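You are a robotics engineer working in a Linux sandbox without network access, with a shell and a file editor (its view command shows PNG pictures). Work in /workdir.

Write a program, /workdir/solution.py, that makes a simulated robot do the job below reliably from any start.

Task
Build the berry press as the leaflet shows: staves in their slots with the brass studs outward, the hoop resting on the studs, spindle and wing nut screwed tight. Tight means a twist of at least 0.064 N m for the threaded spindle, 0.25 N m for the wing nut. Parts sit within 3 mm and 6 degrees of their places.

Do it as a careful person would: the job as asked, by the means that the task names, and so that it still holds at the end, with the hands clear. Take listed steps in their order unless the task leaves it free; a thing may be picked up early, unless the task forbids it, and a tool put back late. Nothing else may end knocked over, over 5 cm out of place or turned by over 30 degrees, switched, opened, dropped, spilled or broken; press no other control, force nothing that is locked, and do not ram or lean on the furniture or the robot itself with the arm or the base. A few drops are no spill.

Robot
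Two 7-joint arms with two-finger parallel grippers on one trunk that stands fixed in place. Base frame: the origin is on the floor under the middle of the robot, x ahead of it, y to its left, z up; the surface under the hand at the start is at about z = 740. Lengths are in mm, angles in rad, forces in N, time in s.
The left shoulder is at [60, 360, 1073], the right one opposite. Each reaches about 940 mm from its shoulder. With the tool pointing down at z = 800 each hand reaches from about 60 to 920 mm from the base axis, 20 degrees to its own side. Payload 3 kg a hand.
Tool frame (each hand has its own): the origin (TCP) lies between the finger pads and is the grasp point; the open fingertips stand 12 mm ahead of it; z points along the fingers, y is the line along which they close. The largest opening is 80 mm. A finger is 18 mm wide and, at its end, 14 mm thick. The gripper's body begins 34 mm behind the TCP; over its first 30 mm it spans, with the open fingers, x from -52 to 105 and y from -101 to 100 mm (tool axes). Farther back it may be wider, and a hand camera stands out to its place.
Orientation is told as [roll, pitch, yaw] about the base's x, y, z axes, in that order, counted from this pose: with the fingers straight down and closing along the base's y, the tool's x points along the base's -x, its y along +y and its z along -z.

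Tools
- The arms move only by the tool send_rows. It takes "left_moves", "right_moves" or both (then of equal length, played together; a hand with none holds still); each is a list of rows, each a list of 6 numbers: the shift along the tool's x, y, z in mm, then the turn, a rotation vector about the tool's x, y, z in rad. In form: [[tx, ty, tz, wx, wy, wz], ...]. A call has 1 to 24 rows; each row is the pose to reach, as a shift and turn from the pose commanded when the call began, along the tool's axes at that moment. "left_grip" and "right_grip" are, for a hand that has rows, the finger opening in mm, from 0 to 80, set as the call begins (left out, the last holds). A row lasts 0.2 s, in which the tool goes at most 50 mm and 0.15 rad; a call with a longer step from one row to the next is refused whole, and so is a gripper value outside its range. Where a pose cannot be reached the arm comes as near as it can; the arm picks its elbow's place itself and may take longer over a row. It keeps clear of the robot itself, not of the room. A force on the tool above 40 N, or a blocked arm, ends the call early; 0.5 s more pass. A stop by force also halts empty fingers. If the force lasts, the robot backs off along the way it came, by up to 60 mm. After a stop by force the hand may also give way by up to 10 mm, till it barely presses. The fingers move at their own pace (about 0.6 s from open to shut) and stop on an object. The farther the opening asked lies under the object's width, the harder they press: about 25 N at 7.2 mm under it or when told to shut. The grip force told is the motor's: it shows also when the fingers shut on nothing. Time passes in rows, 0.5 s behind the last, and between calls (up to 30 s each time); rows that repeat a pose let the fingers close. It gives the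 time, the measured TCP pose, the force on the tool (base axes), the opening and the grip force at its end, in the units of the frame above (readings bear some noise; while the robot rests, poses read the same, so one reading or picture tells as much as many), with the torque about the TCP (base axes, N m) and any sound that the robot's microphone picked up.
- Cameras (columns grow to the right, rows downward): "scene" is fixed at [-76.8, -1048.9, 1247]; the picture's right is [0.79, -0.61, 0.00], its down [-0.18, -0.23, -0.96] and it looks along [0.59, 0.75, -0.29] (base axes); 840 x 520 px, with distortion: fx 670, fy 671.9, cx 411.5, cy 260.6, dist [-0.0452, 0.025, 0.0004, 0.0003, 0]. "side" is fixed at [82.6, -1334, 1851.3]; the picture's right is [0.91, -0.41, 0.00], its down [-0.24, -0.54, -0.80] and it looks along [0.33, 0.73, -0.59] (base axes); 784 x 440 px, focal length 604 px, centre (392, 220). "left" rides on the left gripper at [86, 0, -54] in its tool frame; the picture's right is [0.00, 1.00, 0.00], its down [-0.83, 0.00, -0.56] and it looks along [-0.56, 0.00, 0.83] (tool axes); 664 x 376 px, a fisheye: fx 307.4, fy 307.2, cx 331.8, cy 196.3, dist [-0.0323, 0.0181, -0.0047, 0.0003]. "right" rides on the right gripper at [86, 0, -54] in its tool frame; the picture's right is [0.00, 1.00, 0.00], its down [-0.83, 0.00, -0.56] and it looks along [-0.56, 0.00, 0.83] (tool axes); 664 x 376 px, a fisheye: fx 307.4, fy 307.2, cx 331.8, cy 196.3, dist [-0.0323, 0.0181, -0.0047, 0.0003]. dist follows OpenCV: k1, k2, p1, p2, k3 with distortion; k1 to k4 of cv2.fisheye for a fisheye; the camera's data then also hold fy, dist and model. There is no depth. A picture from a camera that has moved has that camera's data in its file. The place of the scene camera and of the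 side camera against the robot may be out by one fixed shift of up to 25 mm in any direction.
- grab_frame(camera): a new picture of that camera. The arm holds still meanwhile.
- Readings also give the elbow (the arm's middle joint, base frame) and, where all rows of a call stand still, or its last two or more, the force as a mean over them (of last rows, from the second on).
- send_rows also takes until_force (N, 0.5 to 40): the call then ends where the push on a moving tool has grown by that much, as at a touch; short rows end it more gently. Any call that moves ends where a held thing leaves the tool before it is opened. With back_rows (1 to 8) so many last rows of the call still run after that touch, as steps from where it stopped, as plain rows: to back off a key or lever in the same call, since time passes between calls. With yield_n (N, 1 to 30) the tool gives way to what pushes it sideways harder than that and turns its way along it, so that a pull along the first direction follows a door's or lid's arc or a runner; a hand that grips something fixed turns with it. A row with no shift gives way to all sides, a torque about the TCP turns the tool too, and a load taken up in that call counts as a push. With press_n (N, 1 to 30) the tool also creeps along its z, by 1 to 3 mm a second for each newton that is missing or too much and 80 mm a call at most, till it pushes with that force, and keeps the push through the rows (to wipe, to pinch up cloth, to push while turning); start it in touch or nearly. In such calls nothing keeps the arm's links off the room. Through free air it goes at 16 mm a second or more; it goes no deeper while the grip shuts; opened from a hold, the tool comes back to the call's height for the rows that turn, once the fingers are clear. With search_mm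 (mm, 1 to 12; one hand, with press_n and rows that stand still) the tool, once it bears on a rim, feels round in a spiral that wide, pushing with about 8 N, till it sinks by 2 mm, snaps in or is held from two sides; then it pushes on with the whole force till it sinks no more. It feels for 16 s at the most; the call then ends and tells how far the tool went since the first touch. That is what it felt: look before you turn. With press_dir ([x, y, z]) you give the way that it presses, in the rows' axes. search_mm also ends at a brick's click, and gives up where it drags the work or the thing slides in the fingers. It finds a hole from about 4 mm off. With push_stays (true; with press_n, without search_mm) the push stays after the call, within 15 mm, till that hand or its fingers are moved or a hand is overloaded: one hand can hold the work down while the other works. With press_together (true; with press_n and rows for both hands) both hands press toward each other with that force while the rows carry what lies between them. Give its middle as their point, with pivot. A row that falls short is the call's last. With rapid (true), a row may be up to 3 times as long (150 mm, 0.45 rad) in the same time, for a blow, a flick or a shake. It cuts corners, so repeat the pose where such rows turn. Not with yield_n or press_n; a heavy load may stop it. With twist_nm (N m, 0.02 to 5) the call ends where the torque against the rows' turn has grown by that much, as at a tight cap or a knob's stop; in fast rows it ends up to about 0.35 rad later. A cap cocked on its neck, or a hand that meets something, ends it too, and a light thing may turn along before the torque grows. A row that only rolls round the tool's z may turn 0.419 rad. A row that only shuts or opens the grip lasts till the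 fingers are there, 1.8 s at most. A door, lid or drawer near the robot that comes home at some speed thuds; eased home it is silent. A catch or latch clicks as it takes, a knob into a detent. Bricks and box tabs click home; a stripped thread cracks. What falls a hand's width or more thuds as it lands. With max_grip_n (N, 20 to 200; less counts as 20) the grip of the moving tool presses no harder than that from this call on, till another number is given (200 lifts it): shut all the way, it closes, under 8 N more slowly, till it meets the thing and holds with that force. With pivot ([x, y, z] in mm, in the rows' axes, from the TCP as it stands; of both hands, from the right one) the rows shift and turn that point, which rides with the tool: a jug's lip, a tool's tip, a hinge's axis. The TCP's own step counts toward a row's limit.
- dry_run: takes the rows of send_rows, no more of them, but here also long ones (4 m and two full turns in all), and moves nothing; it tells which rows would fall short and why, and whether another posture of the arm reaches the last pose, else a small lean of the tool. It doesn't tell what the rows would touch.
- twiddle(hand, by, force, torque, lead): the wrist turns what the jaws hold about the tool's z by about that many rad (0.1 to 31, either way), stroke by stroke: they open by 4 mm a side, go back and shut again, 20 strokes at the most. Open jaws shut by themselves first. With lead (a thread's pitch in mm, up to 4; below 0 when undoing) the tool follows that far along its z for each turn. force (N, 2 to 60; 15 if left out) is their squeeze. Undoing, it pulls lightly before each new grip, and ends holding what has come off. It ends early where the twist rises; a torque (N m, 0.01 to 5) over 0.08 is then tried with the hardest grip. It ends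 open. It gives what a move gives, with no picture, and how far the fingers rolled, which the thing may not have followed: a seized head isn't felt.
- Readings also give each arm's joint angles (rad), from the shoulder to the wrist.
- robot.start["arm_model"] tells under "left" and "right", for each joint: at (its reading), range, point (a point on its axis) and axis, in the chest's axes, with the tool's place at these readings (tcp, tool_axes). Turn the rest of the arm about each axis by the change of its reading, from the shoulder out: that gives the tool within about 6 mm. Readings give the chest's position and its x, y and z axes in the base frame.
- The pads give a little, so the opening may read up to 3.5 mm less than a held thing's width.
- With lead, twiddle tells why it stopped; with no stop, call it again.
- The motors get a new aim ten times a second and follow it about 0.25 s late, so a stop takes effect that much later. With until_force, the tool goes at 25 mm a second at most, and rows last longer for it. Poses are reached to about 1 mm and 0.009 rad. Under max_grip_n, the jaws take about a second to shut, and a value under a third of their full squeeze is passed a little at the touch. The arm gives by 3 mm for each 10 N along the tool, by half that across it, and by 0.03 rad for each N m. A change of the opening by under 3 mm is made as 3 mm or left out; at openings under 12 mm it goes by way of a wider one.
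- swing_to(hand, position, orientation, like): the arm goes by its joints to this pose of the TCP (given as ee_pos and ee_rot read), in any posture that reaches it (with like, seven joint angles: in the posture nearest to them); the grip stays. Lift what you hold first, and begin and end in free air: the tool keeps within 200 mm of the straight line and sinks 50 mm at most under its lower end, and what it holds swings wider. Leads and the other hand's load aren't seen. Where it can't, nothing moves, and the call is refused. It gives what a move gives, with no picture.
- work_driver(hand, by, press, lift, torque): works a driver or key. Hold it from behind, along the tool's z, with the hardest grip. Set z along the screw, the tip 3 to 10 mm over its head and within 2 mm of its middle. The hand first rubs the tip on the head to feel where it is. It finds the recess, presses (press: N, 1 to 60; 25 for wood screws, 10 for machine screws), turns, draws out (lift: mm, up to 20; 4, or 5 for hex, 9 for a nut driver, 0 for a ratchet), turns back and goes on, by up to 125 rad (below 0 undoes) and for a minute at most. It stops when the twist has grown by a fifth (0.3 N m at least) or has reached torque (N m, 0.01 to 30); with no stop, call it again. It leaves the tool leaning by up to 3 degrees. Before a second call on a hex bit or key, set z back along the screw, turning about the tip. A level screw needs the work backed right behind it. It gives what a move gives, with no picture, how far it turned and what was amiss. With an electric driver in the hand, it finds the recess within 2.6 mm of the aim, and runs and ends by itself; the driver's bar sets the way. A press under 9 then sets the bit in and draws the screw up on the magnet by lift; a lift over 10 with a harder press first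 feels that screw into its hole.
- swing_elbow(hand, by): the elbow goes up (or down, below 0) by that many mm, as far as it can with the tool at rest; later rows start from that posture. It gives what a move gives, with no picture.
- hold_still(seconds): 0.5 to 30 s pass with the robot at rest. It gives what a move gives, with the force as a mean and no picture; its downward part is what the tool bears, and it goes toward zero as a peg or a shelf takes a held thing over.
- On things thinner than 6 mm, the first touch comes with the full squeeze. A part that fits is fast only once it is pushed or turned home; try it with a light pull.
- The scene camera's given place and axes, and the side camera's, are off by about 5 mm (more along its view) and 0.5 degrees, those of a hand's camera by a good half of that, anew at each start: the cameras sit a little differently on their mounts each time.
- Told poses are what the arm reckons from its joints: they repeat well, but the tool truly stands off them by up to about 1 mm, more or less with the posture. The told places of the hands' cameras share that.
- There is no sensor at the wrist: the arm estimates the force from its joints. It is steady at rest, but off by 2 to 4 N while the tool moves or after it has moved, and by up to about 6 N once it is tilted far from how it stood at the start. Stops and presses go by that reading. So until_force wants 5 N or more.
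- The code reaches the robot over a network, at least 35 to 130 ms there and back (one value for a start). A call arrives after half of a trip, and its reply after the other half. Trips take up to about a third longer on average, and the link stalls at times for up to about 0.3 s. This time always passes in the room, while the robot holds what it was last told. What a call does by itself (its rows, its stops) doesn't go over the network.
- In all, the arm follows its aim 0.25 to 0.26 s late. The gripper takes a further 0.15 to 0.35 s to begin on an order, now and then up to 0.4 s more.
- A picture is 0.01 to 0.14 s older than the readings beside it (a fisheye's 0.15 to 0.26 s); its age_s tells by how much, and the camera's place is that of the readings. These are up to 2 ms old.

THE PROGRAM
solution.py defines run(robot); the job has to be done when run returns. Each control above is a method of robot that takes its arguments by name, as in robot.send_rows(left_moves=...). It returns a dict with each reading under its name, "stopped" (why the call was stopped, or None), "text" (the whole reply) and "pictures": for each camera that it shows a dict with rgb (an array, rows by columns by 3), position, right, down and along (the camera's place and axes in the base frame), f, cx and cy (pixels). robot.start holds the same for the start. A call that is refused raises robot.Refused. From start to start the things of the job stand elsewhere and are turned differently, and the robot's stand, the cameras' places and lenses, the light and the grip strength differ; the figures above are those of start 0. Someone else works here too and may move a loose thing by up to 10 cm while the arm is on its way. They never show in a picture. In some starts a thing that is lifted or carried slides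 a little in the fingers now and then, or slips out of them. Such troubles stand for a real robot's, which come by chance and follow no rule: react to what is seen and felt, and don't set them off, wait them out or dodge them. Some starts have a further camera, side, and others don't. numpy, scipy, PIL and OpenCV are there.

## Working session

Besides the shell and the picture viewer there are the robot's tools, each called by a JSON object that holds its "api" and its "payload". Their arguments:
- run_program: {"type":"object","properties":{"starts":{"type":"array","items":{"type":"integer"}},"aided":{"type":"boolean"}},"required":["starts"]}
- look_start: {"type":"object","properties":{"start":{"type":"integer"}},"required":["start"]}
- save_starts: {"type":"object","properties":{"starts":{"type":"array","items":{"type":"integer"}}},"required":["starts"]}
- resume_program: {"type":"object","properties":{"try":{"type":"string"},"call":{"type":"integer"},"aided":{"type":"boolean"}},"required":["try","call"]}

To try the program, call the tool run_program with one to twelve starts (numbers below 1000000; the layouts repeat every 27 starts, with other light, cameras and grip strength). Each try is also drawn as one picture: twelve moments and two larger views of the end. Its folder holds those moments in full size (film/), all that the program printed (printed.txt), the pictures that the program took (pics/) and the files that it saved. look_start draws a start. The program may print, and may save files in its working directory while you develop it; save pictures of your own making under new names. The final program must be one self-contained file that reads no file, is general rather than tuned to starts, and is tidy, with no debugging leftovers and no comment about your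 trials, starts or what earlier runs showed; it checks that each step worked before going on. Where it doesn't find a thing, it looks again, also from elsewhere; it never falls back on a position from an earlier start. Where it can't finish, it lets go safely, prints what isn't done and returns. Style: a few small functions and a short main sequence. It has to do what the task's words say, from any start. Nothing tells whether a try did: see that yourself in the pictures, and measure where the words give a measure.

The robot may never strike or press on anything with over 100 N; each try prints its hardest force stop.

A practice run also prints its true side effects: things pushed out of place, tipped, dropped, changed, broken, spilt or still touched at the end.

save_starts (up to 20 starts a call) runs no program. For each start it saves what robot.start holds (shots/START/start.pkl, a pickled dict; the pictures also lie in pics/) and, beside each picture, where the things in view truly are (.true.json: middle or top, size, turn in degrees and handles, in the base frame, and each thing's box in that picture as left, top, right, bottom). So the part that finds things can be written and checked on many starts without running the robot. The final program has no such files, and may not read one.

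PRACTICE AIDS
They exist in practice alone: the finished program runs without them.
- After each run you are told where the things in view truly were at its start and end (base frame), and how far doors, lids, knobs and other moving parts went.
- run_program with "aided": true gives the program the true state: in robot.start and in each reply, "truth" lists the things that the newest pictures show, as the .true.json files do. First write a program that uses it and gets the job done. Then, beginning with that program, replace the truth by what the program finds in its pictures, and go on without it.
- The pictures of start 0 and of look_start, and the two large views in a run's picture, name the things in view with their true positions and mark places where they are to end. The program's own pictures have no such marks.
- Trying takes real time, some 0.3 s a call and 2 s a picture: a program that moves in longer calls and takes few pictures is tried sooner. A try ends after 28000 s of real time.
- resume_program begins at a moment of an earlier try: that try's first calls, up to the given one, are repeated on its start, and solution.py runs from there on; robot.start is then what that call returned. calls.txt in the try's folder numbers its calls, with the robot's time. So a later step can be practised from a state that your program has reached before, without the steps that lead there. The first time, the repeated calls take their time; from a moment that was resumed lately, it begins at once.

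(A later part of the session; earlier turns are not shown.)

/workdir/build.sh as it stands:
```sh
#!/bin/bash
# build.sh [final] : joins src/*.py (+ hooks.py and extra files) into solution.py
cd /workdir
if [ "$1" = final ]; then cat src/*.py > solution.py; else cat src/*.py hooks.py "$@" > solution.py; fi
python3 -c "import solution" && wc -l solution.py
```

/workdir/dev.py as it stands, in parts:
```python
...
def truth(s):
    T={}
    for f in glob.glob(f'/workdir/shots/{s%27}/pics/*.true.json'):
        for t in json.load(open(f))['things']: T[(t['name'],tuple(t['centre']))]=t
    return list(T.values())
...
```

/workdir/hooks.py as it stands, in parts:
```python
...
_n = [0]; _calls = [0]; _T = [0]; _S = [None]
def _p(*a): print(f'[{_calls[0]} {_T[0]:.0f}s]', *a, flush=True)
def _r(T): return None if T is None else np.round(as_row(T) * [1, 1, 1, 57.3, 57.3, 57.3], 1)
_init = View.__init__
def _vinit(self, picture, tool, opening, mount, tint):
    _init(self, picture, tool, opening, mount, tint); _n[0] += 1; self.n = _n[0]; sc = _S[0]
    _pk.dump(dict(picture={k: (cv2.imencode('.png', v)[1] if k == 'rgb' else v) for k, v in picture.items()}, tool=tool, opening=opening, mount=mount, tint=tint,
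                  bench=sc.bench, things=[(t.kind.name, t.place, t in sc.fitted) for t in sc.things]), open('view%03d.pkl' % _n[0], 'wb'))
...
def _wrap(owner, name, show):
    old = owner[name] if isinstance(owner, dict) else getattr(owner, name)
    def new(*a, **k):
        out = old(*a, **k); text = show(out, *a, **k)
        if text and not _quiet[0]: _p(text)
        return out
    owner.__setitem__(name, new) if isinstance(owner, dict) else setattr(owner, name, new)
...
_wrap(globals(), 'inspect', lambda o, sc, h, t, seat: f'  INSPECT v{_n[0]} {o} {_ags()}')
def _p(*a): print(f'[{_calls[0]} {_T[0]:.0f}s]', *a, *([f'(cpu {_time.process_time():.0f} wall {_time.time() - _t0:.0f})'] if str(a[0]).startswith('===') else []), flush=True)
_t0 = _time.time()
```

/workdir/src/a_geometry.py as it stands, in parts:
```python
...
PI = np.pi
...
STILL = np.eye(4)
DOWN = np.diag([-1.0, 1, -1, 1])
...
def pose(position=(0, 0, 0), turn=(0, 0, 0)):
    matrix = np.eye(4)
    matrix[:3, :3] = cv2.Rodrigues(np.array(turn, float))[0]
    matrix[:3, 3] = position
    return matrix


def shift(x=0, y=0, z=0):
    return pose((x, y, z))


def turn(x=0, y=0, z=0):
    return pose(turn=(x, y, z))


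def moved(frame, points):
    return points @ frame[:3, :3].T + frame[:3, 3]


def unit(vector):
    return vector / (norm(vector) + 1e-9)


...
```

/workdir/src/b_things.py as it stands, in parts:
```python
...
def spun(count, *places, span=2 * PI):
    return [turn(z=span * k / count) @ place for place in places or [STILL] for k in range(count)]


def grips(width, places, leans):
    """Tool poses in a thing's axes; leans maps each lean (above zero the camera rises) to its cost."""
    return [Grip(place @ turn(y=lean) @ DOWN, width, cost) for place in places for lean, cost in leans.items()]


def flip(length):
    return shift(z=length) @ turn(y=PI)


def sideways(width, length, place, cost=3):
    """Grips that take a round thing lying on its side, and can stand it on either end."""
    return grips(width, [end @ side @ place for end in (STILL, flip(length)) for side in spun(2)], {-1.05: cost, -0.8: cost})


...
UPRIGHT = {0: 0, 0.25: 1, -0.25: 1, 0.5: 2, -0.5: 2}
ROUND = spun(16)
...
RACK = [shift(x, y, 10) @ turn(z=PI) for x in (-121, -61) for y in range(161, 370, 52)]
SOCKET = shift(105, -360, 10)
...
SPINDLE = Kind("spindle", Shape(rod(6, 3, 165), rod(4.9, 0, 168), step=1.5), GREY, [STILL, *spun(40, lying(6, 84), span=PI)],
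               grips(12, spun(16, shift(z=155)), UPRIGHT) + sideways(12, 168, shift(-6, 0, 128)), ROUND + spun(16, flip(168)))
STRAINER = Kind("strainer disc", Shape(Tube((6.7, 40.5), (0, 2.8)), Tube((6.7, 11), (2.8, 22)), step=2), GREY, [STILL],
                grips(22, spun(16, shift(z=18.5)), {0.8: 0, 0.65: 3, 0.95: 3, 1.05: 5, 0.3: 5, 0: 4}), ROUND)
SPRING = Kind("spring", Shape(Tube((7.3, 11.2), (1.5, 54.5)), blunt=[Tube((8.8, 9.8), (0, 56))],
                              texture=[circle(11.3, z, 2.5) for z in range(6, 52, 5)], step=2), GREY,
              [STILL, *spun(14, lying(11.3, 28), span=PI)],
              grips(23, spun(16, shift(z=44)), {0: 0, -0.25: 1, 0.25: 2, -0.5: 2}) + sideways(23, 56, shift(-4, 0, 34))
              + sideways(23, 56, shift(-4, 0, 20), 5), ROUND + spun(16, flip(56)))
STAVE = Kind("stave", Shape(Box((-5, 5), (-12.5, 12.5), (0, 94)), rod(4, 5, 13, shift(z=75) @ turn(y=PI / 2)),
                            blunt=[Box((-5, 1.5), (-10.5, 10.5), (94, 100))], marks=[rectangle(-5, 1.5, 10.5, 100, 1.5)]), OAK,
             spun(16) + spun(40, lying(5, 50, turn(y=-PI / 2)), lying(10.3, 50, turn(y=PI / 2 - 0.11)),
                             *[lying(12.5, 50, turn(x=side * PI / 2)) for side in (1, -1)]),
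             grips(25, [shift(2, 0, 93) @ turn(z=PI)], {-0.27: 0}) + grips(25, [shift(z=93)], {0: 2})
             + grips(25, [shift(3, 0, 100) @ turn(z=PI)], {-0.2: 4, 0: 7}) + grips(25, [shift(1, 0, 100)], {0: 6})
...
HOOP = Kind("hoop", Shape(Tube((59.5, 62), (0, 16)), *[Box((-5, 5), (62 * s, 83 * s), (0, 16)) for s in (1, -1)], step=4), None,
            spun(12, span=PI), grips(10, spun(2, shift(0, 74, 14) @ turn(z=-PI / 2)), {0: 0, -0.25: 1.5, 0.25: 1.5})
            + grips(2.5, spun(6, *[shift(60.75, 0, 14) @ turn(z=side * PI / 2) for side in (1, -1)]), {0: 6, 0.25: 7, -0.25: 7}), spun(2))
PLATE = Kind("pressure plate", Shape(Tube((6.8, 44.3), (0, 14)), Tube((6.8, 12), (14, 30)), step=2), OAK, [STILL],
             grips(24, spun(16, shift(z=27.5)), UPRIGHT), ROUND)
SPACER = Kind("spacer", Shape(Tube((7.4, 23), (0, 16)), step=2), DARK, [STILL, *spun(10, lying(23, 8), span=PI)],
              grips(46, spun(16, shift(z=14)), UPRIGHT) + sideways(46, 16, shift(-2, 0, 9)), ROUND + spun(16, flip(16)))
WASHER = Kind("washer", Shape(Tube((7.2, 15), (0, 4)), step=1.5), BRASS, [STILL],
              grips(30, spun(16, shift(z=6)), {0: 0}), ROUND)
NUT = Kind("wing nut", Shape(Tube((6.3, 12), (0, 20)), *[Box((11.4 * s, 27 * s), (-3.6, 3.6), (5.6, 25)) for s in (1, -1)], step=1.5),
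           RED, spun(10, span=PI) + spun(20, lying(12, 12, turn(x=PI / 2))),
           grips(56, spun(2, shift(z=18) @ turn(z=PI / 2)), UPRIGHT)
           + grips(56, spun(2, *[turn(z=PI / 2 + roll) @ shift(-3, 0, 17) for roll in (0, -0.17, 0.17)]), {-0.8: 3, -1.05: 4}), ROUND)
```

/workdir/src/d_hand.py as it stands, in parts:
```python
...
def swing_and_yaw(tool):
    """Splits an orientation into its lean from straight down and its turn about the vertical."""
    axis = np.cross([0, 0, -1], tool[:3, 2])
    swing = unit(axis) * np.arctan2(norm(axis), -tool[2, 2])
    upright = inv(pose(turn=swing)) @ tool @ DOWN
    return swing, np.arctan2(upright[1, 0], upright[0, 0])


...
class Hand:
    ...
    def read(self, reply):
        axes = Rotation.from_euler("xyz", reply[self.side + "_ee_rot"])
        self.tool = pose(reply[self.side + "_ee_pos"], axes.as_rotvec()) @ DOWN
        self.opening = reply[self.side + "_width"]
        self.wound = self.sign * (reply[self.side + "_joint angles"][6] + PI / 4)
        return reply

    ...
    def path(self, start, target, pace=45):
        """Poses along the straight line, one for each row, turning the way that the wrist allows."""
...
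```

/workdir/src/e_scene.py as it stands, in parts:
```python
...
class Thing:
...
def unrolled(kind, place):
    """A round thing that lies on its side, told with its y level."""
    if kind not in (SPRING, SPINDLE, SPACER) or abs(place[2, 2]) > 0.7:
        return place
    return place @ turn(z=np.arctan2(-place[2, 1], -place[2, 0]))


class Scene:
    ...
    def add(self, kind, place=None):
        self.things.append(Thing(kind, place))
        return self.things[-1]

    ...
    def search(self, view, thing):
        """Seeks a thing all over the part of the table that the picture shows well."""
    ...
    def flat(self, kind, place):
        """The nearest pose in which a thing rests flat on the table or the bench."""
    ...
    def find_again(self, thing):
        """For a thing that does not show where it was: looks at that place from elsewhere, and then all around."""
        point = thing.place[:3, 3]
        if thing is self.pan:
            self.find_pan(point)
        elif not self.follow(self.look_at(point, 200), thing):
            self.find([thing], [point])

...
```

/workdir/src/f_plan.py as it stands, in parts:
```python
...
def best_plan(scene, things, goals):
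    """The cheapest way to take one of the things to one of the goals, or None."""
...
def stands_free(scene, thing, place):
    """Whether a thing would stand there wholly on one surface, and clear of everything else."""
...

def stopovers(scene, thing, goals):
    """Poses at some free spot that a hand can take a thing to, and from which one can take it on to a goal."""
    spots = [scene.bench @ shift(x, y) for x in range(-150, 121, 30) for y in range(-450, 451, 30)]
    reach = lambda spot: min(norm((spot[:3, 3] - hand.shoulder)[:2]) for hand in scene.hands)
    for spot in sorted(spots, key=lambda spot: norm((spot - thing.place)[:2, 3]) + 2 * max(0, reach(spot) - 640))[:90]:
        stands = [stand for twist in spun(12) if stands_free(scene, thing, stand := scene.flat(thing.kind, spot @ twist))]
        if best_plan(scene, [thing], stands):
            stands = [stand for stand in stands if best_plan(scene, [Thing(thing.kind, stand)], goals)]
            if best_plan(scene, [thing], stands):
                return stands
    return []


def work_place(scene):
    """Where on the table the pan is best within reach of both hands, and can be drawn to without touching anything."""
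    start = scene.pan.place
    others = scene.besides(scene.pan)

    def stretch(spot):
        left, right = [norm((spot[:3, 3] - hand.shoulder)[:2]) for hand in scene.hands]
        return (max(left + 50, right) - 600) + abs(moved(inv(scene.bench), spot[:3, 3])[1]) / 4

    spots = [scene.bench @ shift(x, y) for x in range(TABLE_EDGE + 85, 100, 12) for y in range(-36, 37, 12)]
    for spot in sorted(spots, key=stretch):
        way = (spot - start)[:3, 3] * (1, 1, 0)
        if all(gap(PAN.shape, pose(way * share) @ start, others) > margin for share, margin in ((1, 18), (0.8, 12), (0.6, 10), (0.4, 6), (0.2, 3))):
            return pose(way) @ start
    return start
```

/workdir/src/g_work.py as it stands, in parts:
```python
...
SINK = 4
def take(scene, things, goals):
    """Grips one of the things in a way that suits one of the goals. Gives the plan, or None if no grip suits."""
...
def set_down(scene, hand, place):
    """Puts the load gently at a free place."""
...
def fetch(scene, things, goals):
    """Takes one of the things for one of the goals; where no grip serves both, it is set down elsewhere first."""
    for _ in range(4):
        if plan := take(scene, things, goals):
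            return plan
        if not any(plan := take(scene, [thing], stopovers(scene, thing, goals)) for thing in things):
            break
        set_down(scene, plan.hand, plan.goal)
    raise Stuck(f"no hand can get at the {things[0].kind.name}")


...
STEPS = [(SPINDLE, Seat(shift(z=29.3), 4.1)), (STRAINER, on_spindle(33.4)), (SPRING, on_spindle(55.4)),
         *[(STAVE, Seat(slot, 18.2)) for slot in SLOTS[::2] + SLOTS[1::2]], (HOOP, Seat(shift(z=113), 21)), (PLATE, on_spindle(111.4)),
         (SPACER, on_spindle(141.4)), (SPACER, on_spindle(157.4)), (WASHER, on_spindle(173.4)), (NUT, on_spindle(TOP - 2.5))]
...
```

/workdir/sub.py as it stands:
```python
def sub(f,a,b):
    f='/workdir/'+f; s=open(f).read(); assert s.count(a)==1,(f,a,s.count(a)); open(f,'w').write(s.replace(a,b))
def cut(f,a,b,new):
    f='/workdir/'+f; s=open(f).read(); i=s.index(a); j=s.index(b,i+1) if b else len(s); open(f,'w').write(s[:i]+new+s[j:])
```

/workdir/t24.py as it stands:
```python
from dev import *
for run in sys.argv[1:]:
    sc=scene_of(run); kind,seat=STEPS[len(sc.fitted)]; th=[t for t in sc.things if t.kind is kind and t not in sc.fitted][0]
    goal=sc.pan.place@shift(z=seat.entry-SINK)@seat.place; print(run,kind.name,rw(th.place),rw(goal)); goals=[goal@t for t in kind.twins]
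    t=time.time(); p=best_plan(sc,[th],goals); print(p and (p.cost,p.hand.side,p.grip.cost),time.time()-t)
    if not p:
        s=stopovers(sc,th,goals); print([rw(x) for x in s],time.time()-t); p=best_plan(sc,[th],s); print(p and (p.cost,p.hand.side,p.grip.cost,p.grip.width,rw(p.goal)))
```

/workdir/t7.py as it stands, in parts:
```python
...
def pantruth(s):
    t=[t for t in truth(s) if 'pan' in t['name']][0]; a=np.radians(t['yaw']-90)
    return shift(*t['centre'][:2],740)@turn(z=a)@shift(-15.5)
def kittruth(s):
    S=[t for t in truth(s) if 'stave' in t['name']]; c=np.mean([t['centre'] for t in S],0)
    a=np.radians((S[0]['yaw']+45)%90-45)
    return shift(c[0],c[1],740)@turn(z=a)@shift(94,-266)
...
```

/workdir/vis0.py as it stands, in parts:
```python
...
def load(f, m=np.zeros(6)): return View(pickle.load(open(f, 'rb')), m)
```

View /workdir/v/a.png

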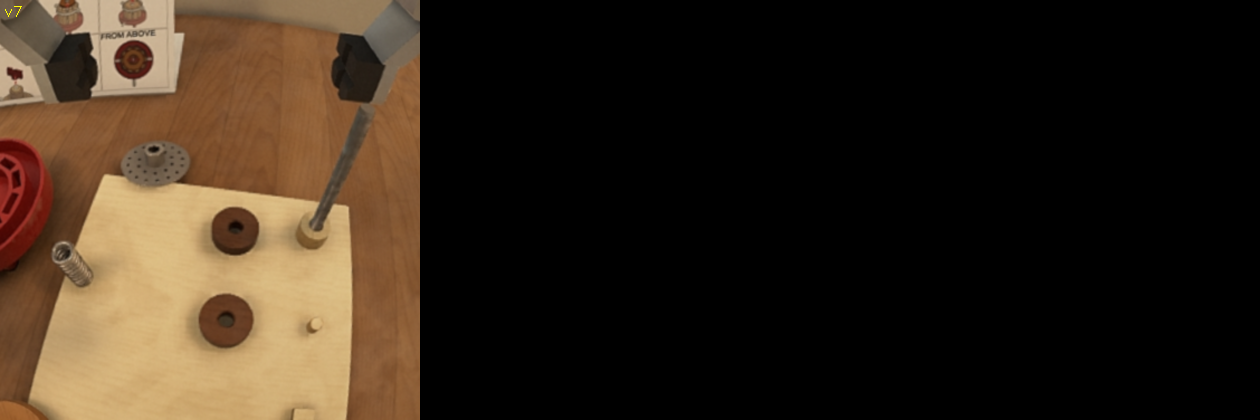

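```bash
cd /workdir && python3 - <<'F'
from sub import *
sub('src/b_things.py','def flip(length)','''def stretched(width, height):
    """Grips at the end of the arm's reach: well leaned, and a little short of the thing's middle."""
    return grips(width, spun(24, shift(6, 0, height)), {0.8: 6, 0.95: 7})


def flip(length)''')
sub('src/b_things.py','{0.8: 0, 0.65: 3, 0.95: 3, 1.05: 5, 0.3: 5, 0: 4}), ROUND)','{0.8: 0, 0.65: 3, 0.3: 5, 0: 4}) + stretched(22, 20), ROUND)')
sub('src/b_things.py','shift(z=27.5)), UPRIGHT), ROUND)','shift(z=27.5)), UPRIGHT) + stretched(24, 29), ROUND)')
sub('src/b_things.py','UPRIGHT) + sideways(46, 16, shift(-2, 0, 9)), ROUND','UPRIGHT) + stretched(46, 16) + sideways(46, 16, shift(-2, 0, 9)), ROUND')
cut('src/b_things.py','              grips(23, spun(16','STAVE = Kind','''              grips(23, spun(16, shift(z=44)), {0: 0, -0.25: 1, 0.25: 2, -0.5: 2}) + stretched(23, 46)
              + sideways(23, 56, shift(-4, 0, 34)) + sideways(23, 56, shift(-4, 0, 20), 5) + sideways(23, 56, shift(-4, 0, 48), 5)
              + grips(56, [shift(-4, 0, 28) @ turn(y=-PI / 2) @ turn(z=side * PI / 2) for side in (1, -1)], {0: 4, 0.8: 5}),
              ROUND + spun(16, flip(56)))
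''')
sub('src/b_things.py','''grips(56, spun(2, shift(z=18) @ turn(z=PI / 2)), UPRIGHT)
''','''grips(56, spun(2, shift(z=18) @ turn(z=PI / 2)), UPRIGHT) + grips(24, spun(2, shift(z=18)), {0.5: 8, 0.8: 8})
''') if 0 else None
cut('src/f_plan.py','def stopovers','def work_place','''def stopovers(scene, thing, goals):
    """Poses at some free spot that a hand can take a thing to, and from which one can take it on to a goal."""
    kind, middle = thing.kind, moved(thing.place, thing.kind.shape.middle)
    spots = [scene.bench @ shift(x, y) for x in range(-150, 121, 30) for y in range(-450, 451, 30)]
    reach = lambda spot: min(norm((spot[:3, 3] - hand.shoulder)[:2]) for hand in scene.hands)
    spots = sorted(spots, key=lambda spot: norm((spot[:3, 3] - middle)[:2]) + 2 * max(0, reach(spot) - 640))[:70]
    for attitude, spot in itertools.product((STILL, pose(-middle) @ thing.place), spots):
        stands = [stand for twist in spun(12) if stands_free(scene, thing, stand := scene.flat(kind, spot @ twist @ attitude))]
        if best_plan(scene, [thing], stands):
            stands = [stand for stand in stands if best_plan(scene, [Thing(kind, stand)], goals)]
            if best_plan(scene, [thing], stands):
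                return stands
    return []


''')
F
python3 t24.py 033_start100; cat t7.py | head -30; cat > t14.py <<'F'
from t7 import *
class FakeRobot:
    def __init__(s,n): s.start=pickle.load(open(f'shots/{n}/start.pkl','rb'))
def truescene(n):
    sc=Scene(FakeRobot(n)); sc.bench=kittruth(n)@shift(1,.8); sc.pan.place=pantruth(n)
    for h in sc.hands: h.aim=h.home
    sc.add(SPINDLE,sc.bench@SOCKET); [sc.add(STAVE,sc.bench@r) for r in RACK]
    sc.add(WASHER,sc.bench@shift(-93.5,-363,19.3))
    for t in truth(n):
        for nm,k in (('spacer',SPACER),('plate',PLATE),('spring',SPRING),('hoop',HOOP),('disc',STRAINER)):
            if nm in t['name']:
                R=turn(z=np.radians(t['yaw']+90)); c=np.array(t['centre'],float)
                if t['tilt']>60: R=R@turn(y=PI/2)
                elif t['tilt']>3:
                    b=moved(inv(sc.bench),c); q=np.array([np.clip(b[0],-125,125),np.clip(b[1],-380,-150),0]); d=sc.bench[:3,:3]@unit((b-q)*(1,1,0)); R=pose(turn=np.cross([0,0,1],d)*np.radians(t['tilt']))@R; c[2]+=1.5
                sc.add(k,unrolled(k,pose(c)@R@pose(-k.shape.middle)))
    return sc
def desc(p):
    if p is None: return 'NONE'
    sw=lambda T:round(norm(swing_and_yaw(T)[0]),1)
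    return f'{p.hand.side[0]}{p.cost:.0f}'+('' if p.thing.kind is STAVE else f'/{sw(p.thing.place@p.grip.tool)}')
def dry(sc):
    W=work_place(sc); out=[str(np.round((inv(sc.bench)@W)[:2,3])),'pan '+desc(best_plan(sc,[sc.pan],[W]))]; sc.pan.place=W
    for kind,seat in STEPS:
        ths=[t for t in sc.things if t.kind is kind and t not in sc.fitted]
        if not ths: continue
        goals=[W@shift(z=seat.entry-SINK)@seat.place@tw for tw in kind.twins]; p=best_plan(sc,ths,goals); txt=desc(p)
        if not p:
            s=stopovers(sc,ths[0],goals); q=best_plan(sc,ths[:1],s); txt='VIA '+desc(q)
            if q: ths[0].place=q.goal; p=best_plan(sc,ths,goals); txt+='>'+desc(p)
        th=p.thing if p else ths[0]; th.place=W@seat.place@shift(z=-7*(kind is SPINDLE)); sc.fitted.append(th); out.append(('' if kind is STAVE else kind.name[:4]+' ')+txt)
    return ' '.join(out)
if __name__=='__main__':
  for n in [int(a) for a in sys.argv[1:]] or range(27):
    t=time.time(); print(n,dry(truescene(n)),f'{time.time()-t:.0f}s',flush=True)
F
export OMP_NUM_THREADS=1; (python3 t14.py 0 1 2 3 4 5 6 7 8 9 10 11 12 13 > /tmp/a.txt 2>&1 & python3 t14.py 14 15 16 17 18 19 20 21 22 23 24 25 26 > /tmp/b.txt 2>&1; wait); cat /tmp/a.txt /tmp/b.txt
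```

```text
033_start100 strainer disc [ 919.6 -138.9  739.8   -0.1    8.1    1.2] [634.4  36.6 925.8   0.    0.  174.1]
(np.float64(12.023804797062654), 'right', 7) 0.07809782028198242
from dev import *
def pantruth(s):
    t=[t for t in truth(s) if 'pan' in t['name']][0]; a=np.radians(t['yaw']-90)
    return shift(*t['centre'][:2],740)@turn(z=a)@shift(-15.5)
def kittruth(s):
    S=[t for t in truth(s) if 'stave' in t['name']]; c=np.mean([t['centre'] for t in S],0)
    a=np.radians((S[0]['yaw']+45)%90-45)
    return shift(c[0],c[1],740)@turn(z=a)@shift(94,-266)
if __name__=='__main__':
  ims=[]
  for s,i in ((57,4),(73,4),(57,5),(60,15),(60,19),(70,17)):
    v=refv(s,i); P,q=refine(v,PAN,pantruth(s),[3,3,1,.003,.003,.05]); ims.append(overlay(v,[(PAN,P)],size=640,label=f'{s} {q:.2f}'))
  sheet(ims)
  for s in range(27): 
    S=[t for t in truth(s) if 'stave' in t['name']]; print(s,len(S),as_row(kittruth(s))[[0,1,5]],as_row(inv(kittruth(s))@pantruth(s))[[0,1,5]])
0 [-115.   36.] pan r1/0.0 spin r1/0.2 stra r0/0.8 spri r4/0.5 r3 r3 r3 l2 l2 r8 r8 l7 l7 l6 hoop l1/0.0 pres r0/0.0 spac r1/0.2 wash r0/0.0 4s
1 [-115.    0.] pan l0/0.0 spin r1/0.0 stra r1/0.8 spri r0/0.0 l3 l2 l2 r3 l6 l6 l7 l8 l11 l8 hoop l1/0.0 pres r0/0.0 spac r1/0.2 wash r0/0.0 4s
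2 [-115.   36.] pan l0/0.0 spin r1/0.2 stra r2/0.8 spri r5/0.8 l3 l2 l2 r3 r4 l7 l7 l7 r9 l8 hoop l1/0.0 pres r0/0.0 spac r0/0.2 wash r0/0.0 4s
3 [-115.   36.] pan l3/0.0 spin r1/0.2 stra r1/0.8 spri r0/0.0 r3 r5 l5 l2 l2 l9 l11 l7 l7 l6 hoop l1/0.0 pres r0/0.0 spac r1/0.2 wash r0/0.0 5s
4 [-115.    0.] pan l0/0.0 spin r1/0.2 stra r3/0.8 spri r0/0.0 l3 r5 l6 l2 l2 l9 l11 l7 l7 l6 hoop l2/0.0 pres r0/0.0 spac r2/0.2 wash r0/0.0 5s
5 [-115.   36.] pan r0/0.0 spin r1/0.2 stra r1/0.8 spri r0/0.0 r3 r3 r3 l2 l2 r7 r8 r9 l7 l6 hoop l1/0.0 pres r0/0.0 spac r1/0.2 wash r0/0.0 4s
6 [-115.   36.] pan r3/0.0 spin r1/0.2 stra r1/0.8 spri r5/0.5 r3 r4 l5 l2 l2 l10 l10 l8 l7 l8 hoop l1/0.0 pres r0/0.0 spac r1/0.2 wash r0/0.0 4s
7 [-115.   36.] pan r1/0.0 spin r1/0.2 stra r4/0.6 spri r4/0.8 r3 r3 r3 l2 l2 l10 r10 l7 l7 l6 hoop l1/0.0 pres r0/0.0 spac r2/0.2 wash r0/0.0 4s
8 [-115.   36.] pan r0/0.0 spin r1/0.2 stra r1/0.8 spri r0/0.0 r3 r3 r3 l2 l2 r8 r8 r9 l7 l6 hoop l6/0.2 pres r0/0.0 spac r1/0.2 wash r0/0.0 4s
9 [-115.   36.] pan r0/0.0 spin r1/0.2 stra r0/0.8 spri r0/0.0 r3 r3 r3 l2 l2 r8 r9 l7 l7 l6 hoop l1/0.0 pres r0/0.0 spac r1/0.2 wash r0/0.0 3s
10 [-115.   36.] pan r0/0.0 spin r1/0.2 stra r1/0.8 spri r0/0.0 r3 r4 l6 l2 l2 l10 l11 l7 l7 l6 hoop l5/0.0 pres r0/0.0 spac r1/0.2 wash r0/0.0 4s
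11 [-115.   36.] pan r0/0.0 spin r1/0.2 stra r1/0.8 spri r4/0.8 r3 r3 r3 l2 l2 r9 r10 l7 l7 l6 hoop l1/0.0 pres r0/0.0 spac r1/0.2 wash r0/0.0 4s
12 [-115.    0.] pan l0/0.0 spin r1/0.2 stra r1/0.8 spri r0/0.0 r3 l6 l4 l2 l2 l9 l10 l8 l7 l6 hoop l1/0.0 pres r0/0.0 spac r0/0.2 wash r0/0.0 5s
13 [-115.    0.] pan l0/0.0 spin r1/0.2 stra r1/0.8 spri r0/0.0 l3 r3 l4 l2 l2 l8 l11 l8 l7 l6 hoop l1/0.0 pres r0/0.0 spac r0/0.2 wash r0/0.0 3s
14 [-115.   36.] pan r0/0.0 spin r1/0.2 stra r1/0.8 spri r0/0.0 r3 r3 r3 l2 l2 r8 r9 l7 l7 l6 hoop l1/0.0 pres r0/0.0 spac r1/0.2 wash r0/0.0 4s
15 [-115.   36.] pan r0/0.0 spin r1/0.2 stra r2/0.6 spri r0/0.0 r3 r3 r3 l2 l2 r9 r9 l7 l7 l6 hoop l1/0.0 pres r0/0.0 spac r2/0.2 wash r0/0.0 4s
16 [-115.   36.] pan r0/0.0 spin r1/0.2 stra r1/0.8 spri r13/0.5 l3 r3 r3 l2 l2 l9 r9 l7 l7 l6 hoop l1/0.0 pres r0/0.0 spac r1/0.2 wash r0/0.0 4s
17 [-115.   36.] pan r0/0.0 spin r1/0.2 stra r1/0.8 spri r3/0.5 r3 r3 r4 l2 l2 l10 l11 l7 l7 l6 hoop l2/0.0 pres r0/0.0 spac r1/0.2 wash r0/0.0 4s
18 [-115.   12.] pan l0/0.0 spin r1/0.2 stra r0/0.8 spri r3/0.5 l3 r3 l4 l2 l2 l9 l10 l8 l7 l6 hoop l1/0.0 pres r0/0.0 spac r1/0.0 wash r0/0.0 4s
19 [-115.   12.] pan l0/0.0 spin r1/0.2 stra r11/0.8 spri r0/0.0 r3 r5 l4 l2 l2 l10 l11 l6 l7 l8 hoop l1/0.0 pres r0/0.2 spac r1/0.2 wash r0/0.0 4s
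20 [-115.   24.] pan l0/0.0 spin r1/0.2 stra r1/0.8 spri r3/0.5 l3 l6 l4 l2 l2 l9 l11 l7 l7 l8 hoop l1/0.0 pres l0/0.0 spac r2/0.2 wash r1/0.0 4s
21 [-115.   36.] pan r0/0.0 spin r2/0.2 stra r1/0.8 spri r0/0.0 r3 r3 r3 l2 l2 r8 r8 r9 l7 l6 hoop l1/0.0 pres r0/0.0 spac r1/0.2 wash r0/0.0 4s
22 [-115.   36.] pan r0/0.0 spin r1/0.2 stra r1/0.8 spri r0/0.0 r3 r3 r4 l2 l2 l10 l11 l7 l7 l6 hoop l2/0.0 pres r0/0.0 spac r1/0.2 wash r0/0.0 4s
23 [-115.   36.] pan r0/0.0 spin r1/0.2 stra r0/0.8 spri r0/0.0 r3 r3 r3 l2 l2 l9 r10 l7 l7 l6 hoop l1/0.0 pres r0/0.2 spac r1/0.2 wash r0/0.0 4s
24 [-115.   36.] pan r0/0.0 spin r1/0.2 stra r0/0.8 spri r0/0.0 r3 r3 r3 l3 l2 r8 r8 r9 l7 l6 hoop l7/0.2 pres r1/0.2 spac r1/0.2 wash r0/0.0 4s
25 [-115.   36.] pan r0/0.0 spin r1/0.2 stra r0/0.8 spri r0/0.0 r3 r3 r3 l2 l2 r8 r8 l8 l7 l6 hoop l1/0.0 pres r1/0.1 spac r1/0.0 wash r0/0.0 5s
26 [-115.   36.] pan r0/0.0 spin r2/0.2 stra r0/0.8 spri r3/0.5 r3 r3 r3 l2 l0 r8 r8 r10 l6 l8 hoop l1/0.0 pres r0/0.2 spac r1/0.2 wash r0/0.0 4s
```

```bash
cd /workdir && python3 - <<'F'
from sub import *
sub('src/g_work.py','''        if not any(plan := take(scene, [thing], stopovers(scene, thing, goals)) for thing in things):
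            break
        set_down(scene, plan.hand, plan.goal)
''','''        if any(plan := take(scene, [thing], stopovers(scene, thing, goals)) for thing in things):
            set_down(scene, plan.hand, plan.goal)
        else:
            scene.find_again(things[0])
''')
cut('hooks.py',"def _p(*a): print(f'[{_calls[0]} {_T[0]:.0f}s]', *a, *([f'(cpu","_t0 = ","""def _p(*a):
    with open('log.txt', 'a') as f: print(f'[{_calls[0]} {_T[0]:.0f}s]', *a, *([f'(cpu {_time.process_time():.0f} wall {_time.time() - _t0:.0f})'] if str(a[0]).startswith('===') else []), file=f)
_wrap(globals(), 'half_turns', lambda o, h, g: f'  NUT tight {o} z {h.tool[2, 3]:.1f}')
_wrap(globals(), 'release', lambda o, *a: None if o else '  LOST')
_wrap(Scene, 'find_again', lambda o, sc, t: f'  FOUND AGAIN {t.kind.name} {_r(t.place)}')
""")
F
cat > sm.py <<'F'
# sm.py run : short account of each try of a batch
import sys,glob,re,os
for d in sorted(glob.glob('/workdir/runs/%s*'%sys.argv[1])):
    L=open(d+'/log.txt').read().split('\n') if os.path.exists(d+'/log.txt') else []; s=int(d.split('start')[-1])
    print('##',os.path.basename(d),'layout',s%27,'parts',sum('===' in l for l in L),[l[:110] for l in open(d+'/printed.txt').read().split('\n') if l and not l.startswith('truly')][-2:])
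    part=''; n=0
    for l in L:
        if '===' in l: part=l.split('=== ')[1].split(' (')[0]
        bad=re.search(r'LOST|AGAIN|SET DOWN|STOPOVERS|False|NONE|left the tool|thud|crack|reach|blocked',l) or ('  ! ' in l and not re.search('twid|touch|torque grew',l))
        m=re.search(r'hold v\d+ \S* d \[(.*?)\] \[(.*?)\]',l)
        if m and (max(abs(float(x)) for x in m[1].split())>2.5 or max(abs(float(x)) for x in m[2].split())>3): bad=len(sys.argv)>2
        if bad:
            n+=1
            if n<9: print('   ',part[:8],l[:150])
F
./build.sh
```

```text
1244 solution.py
```

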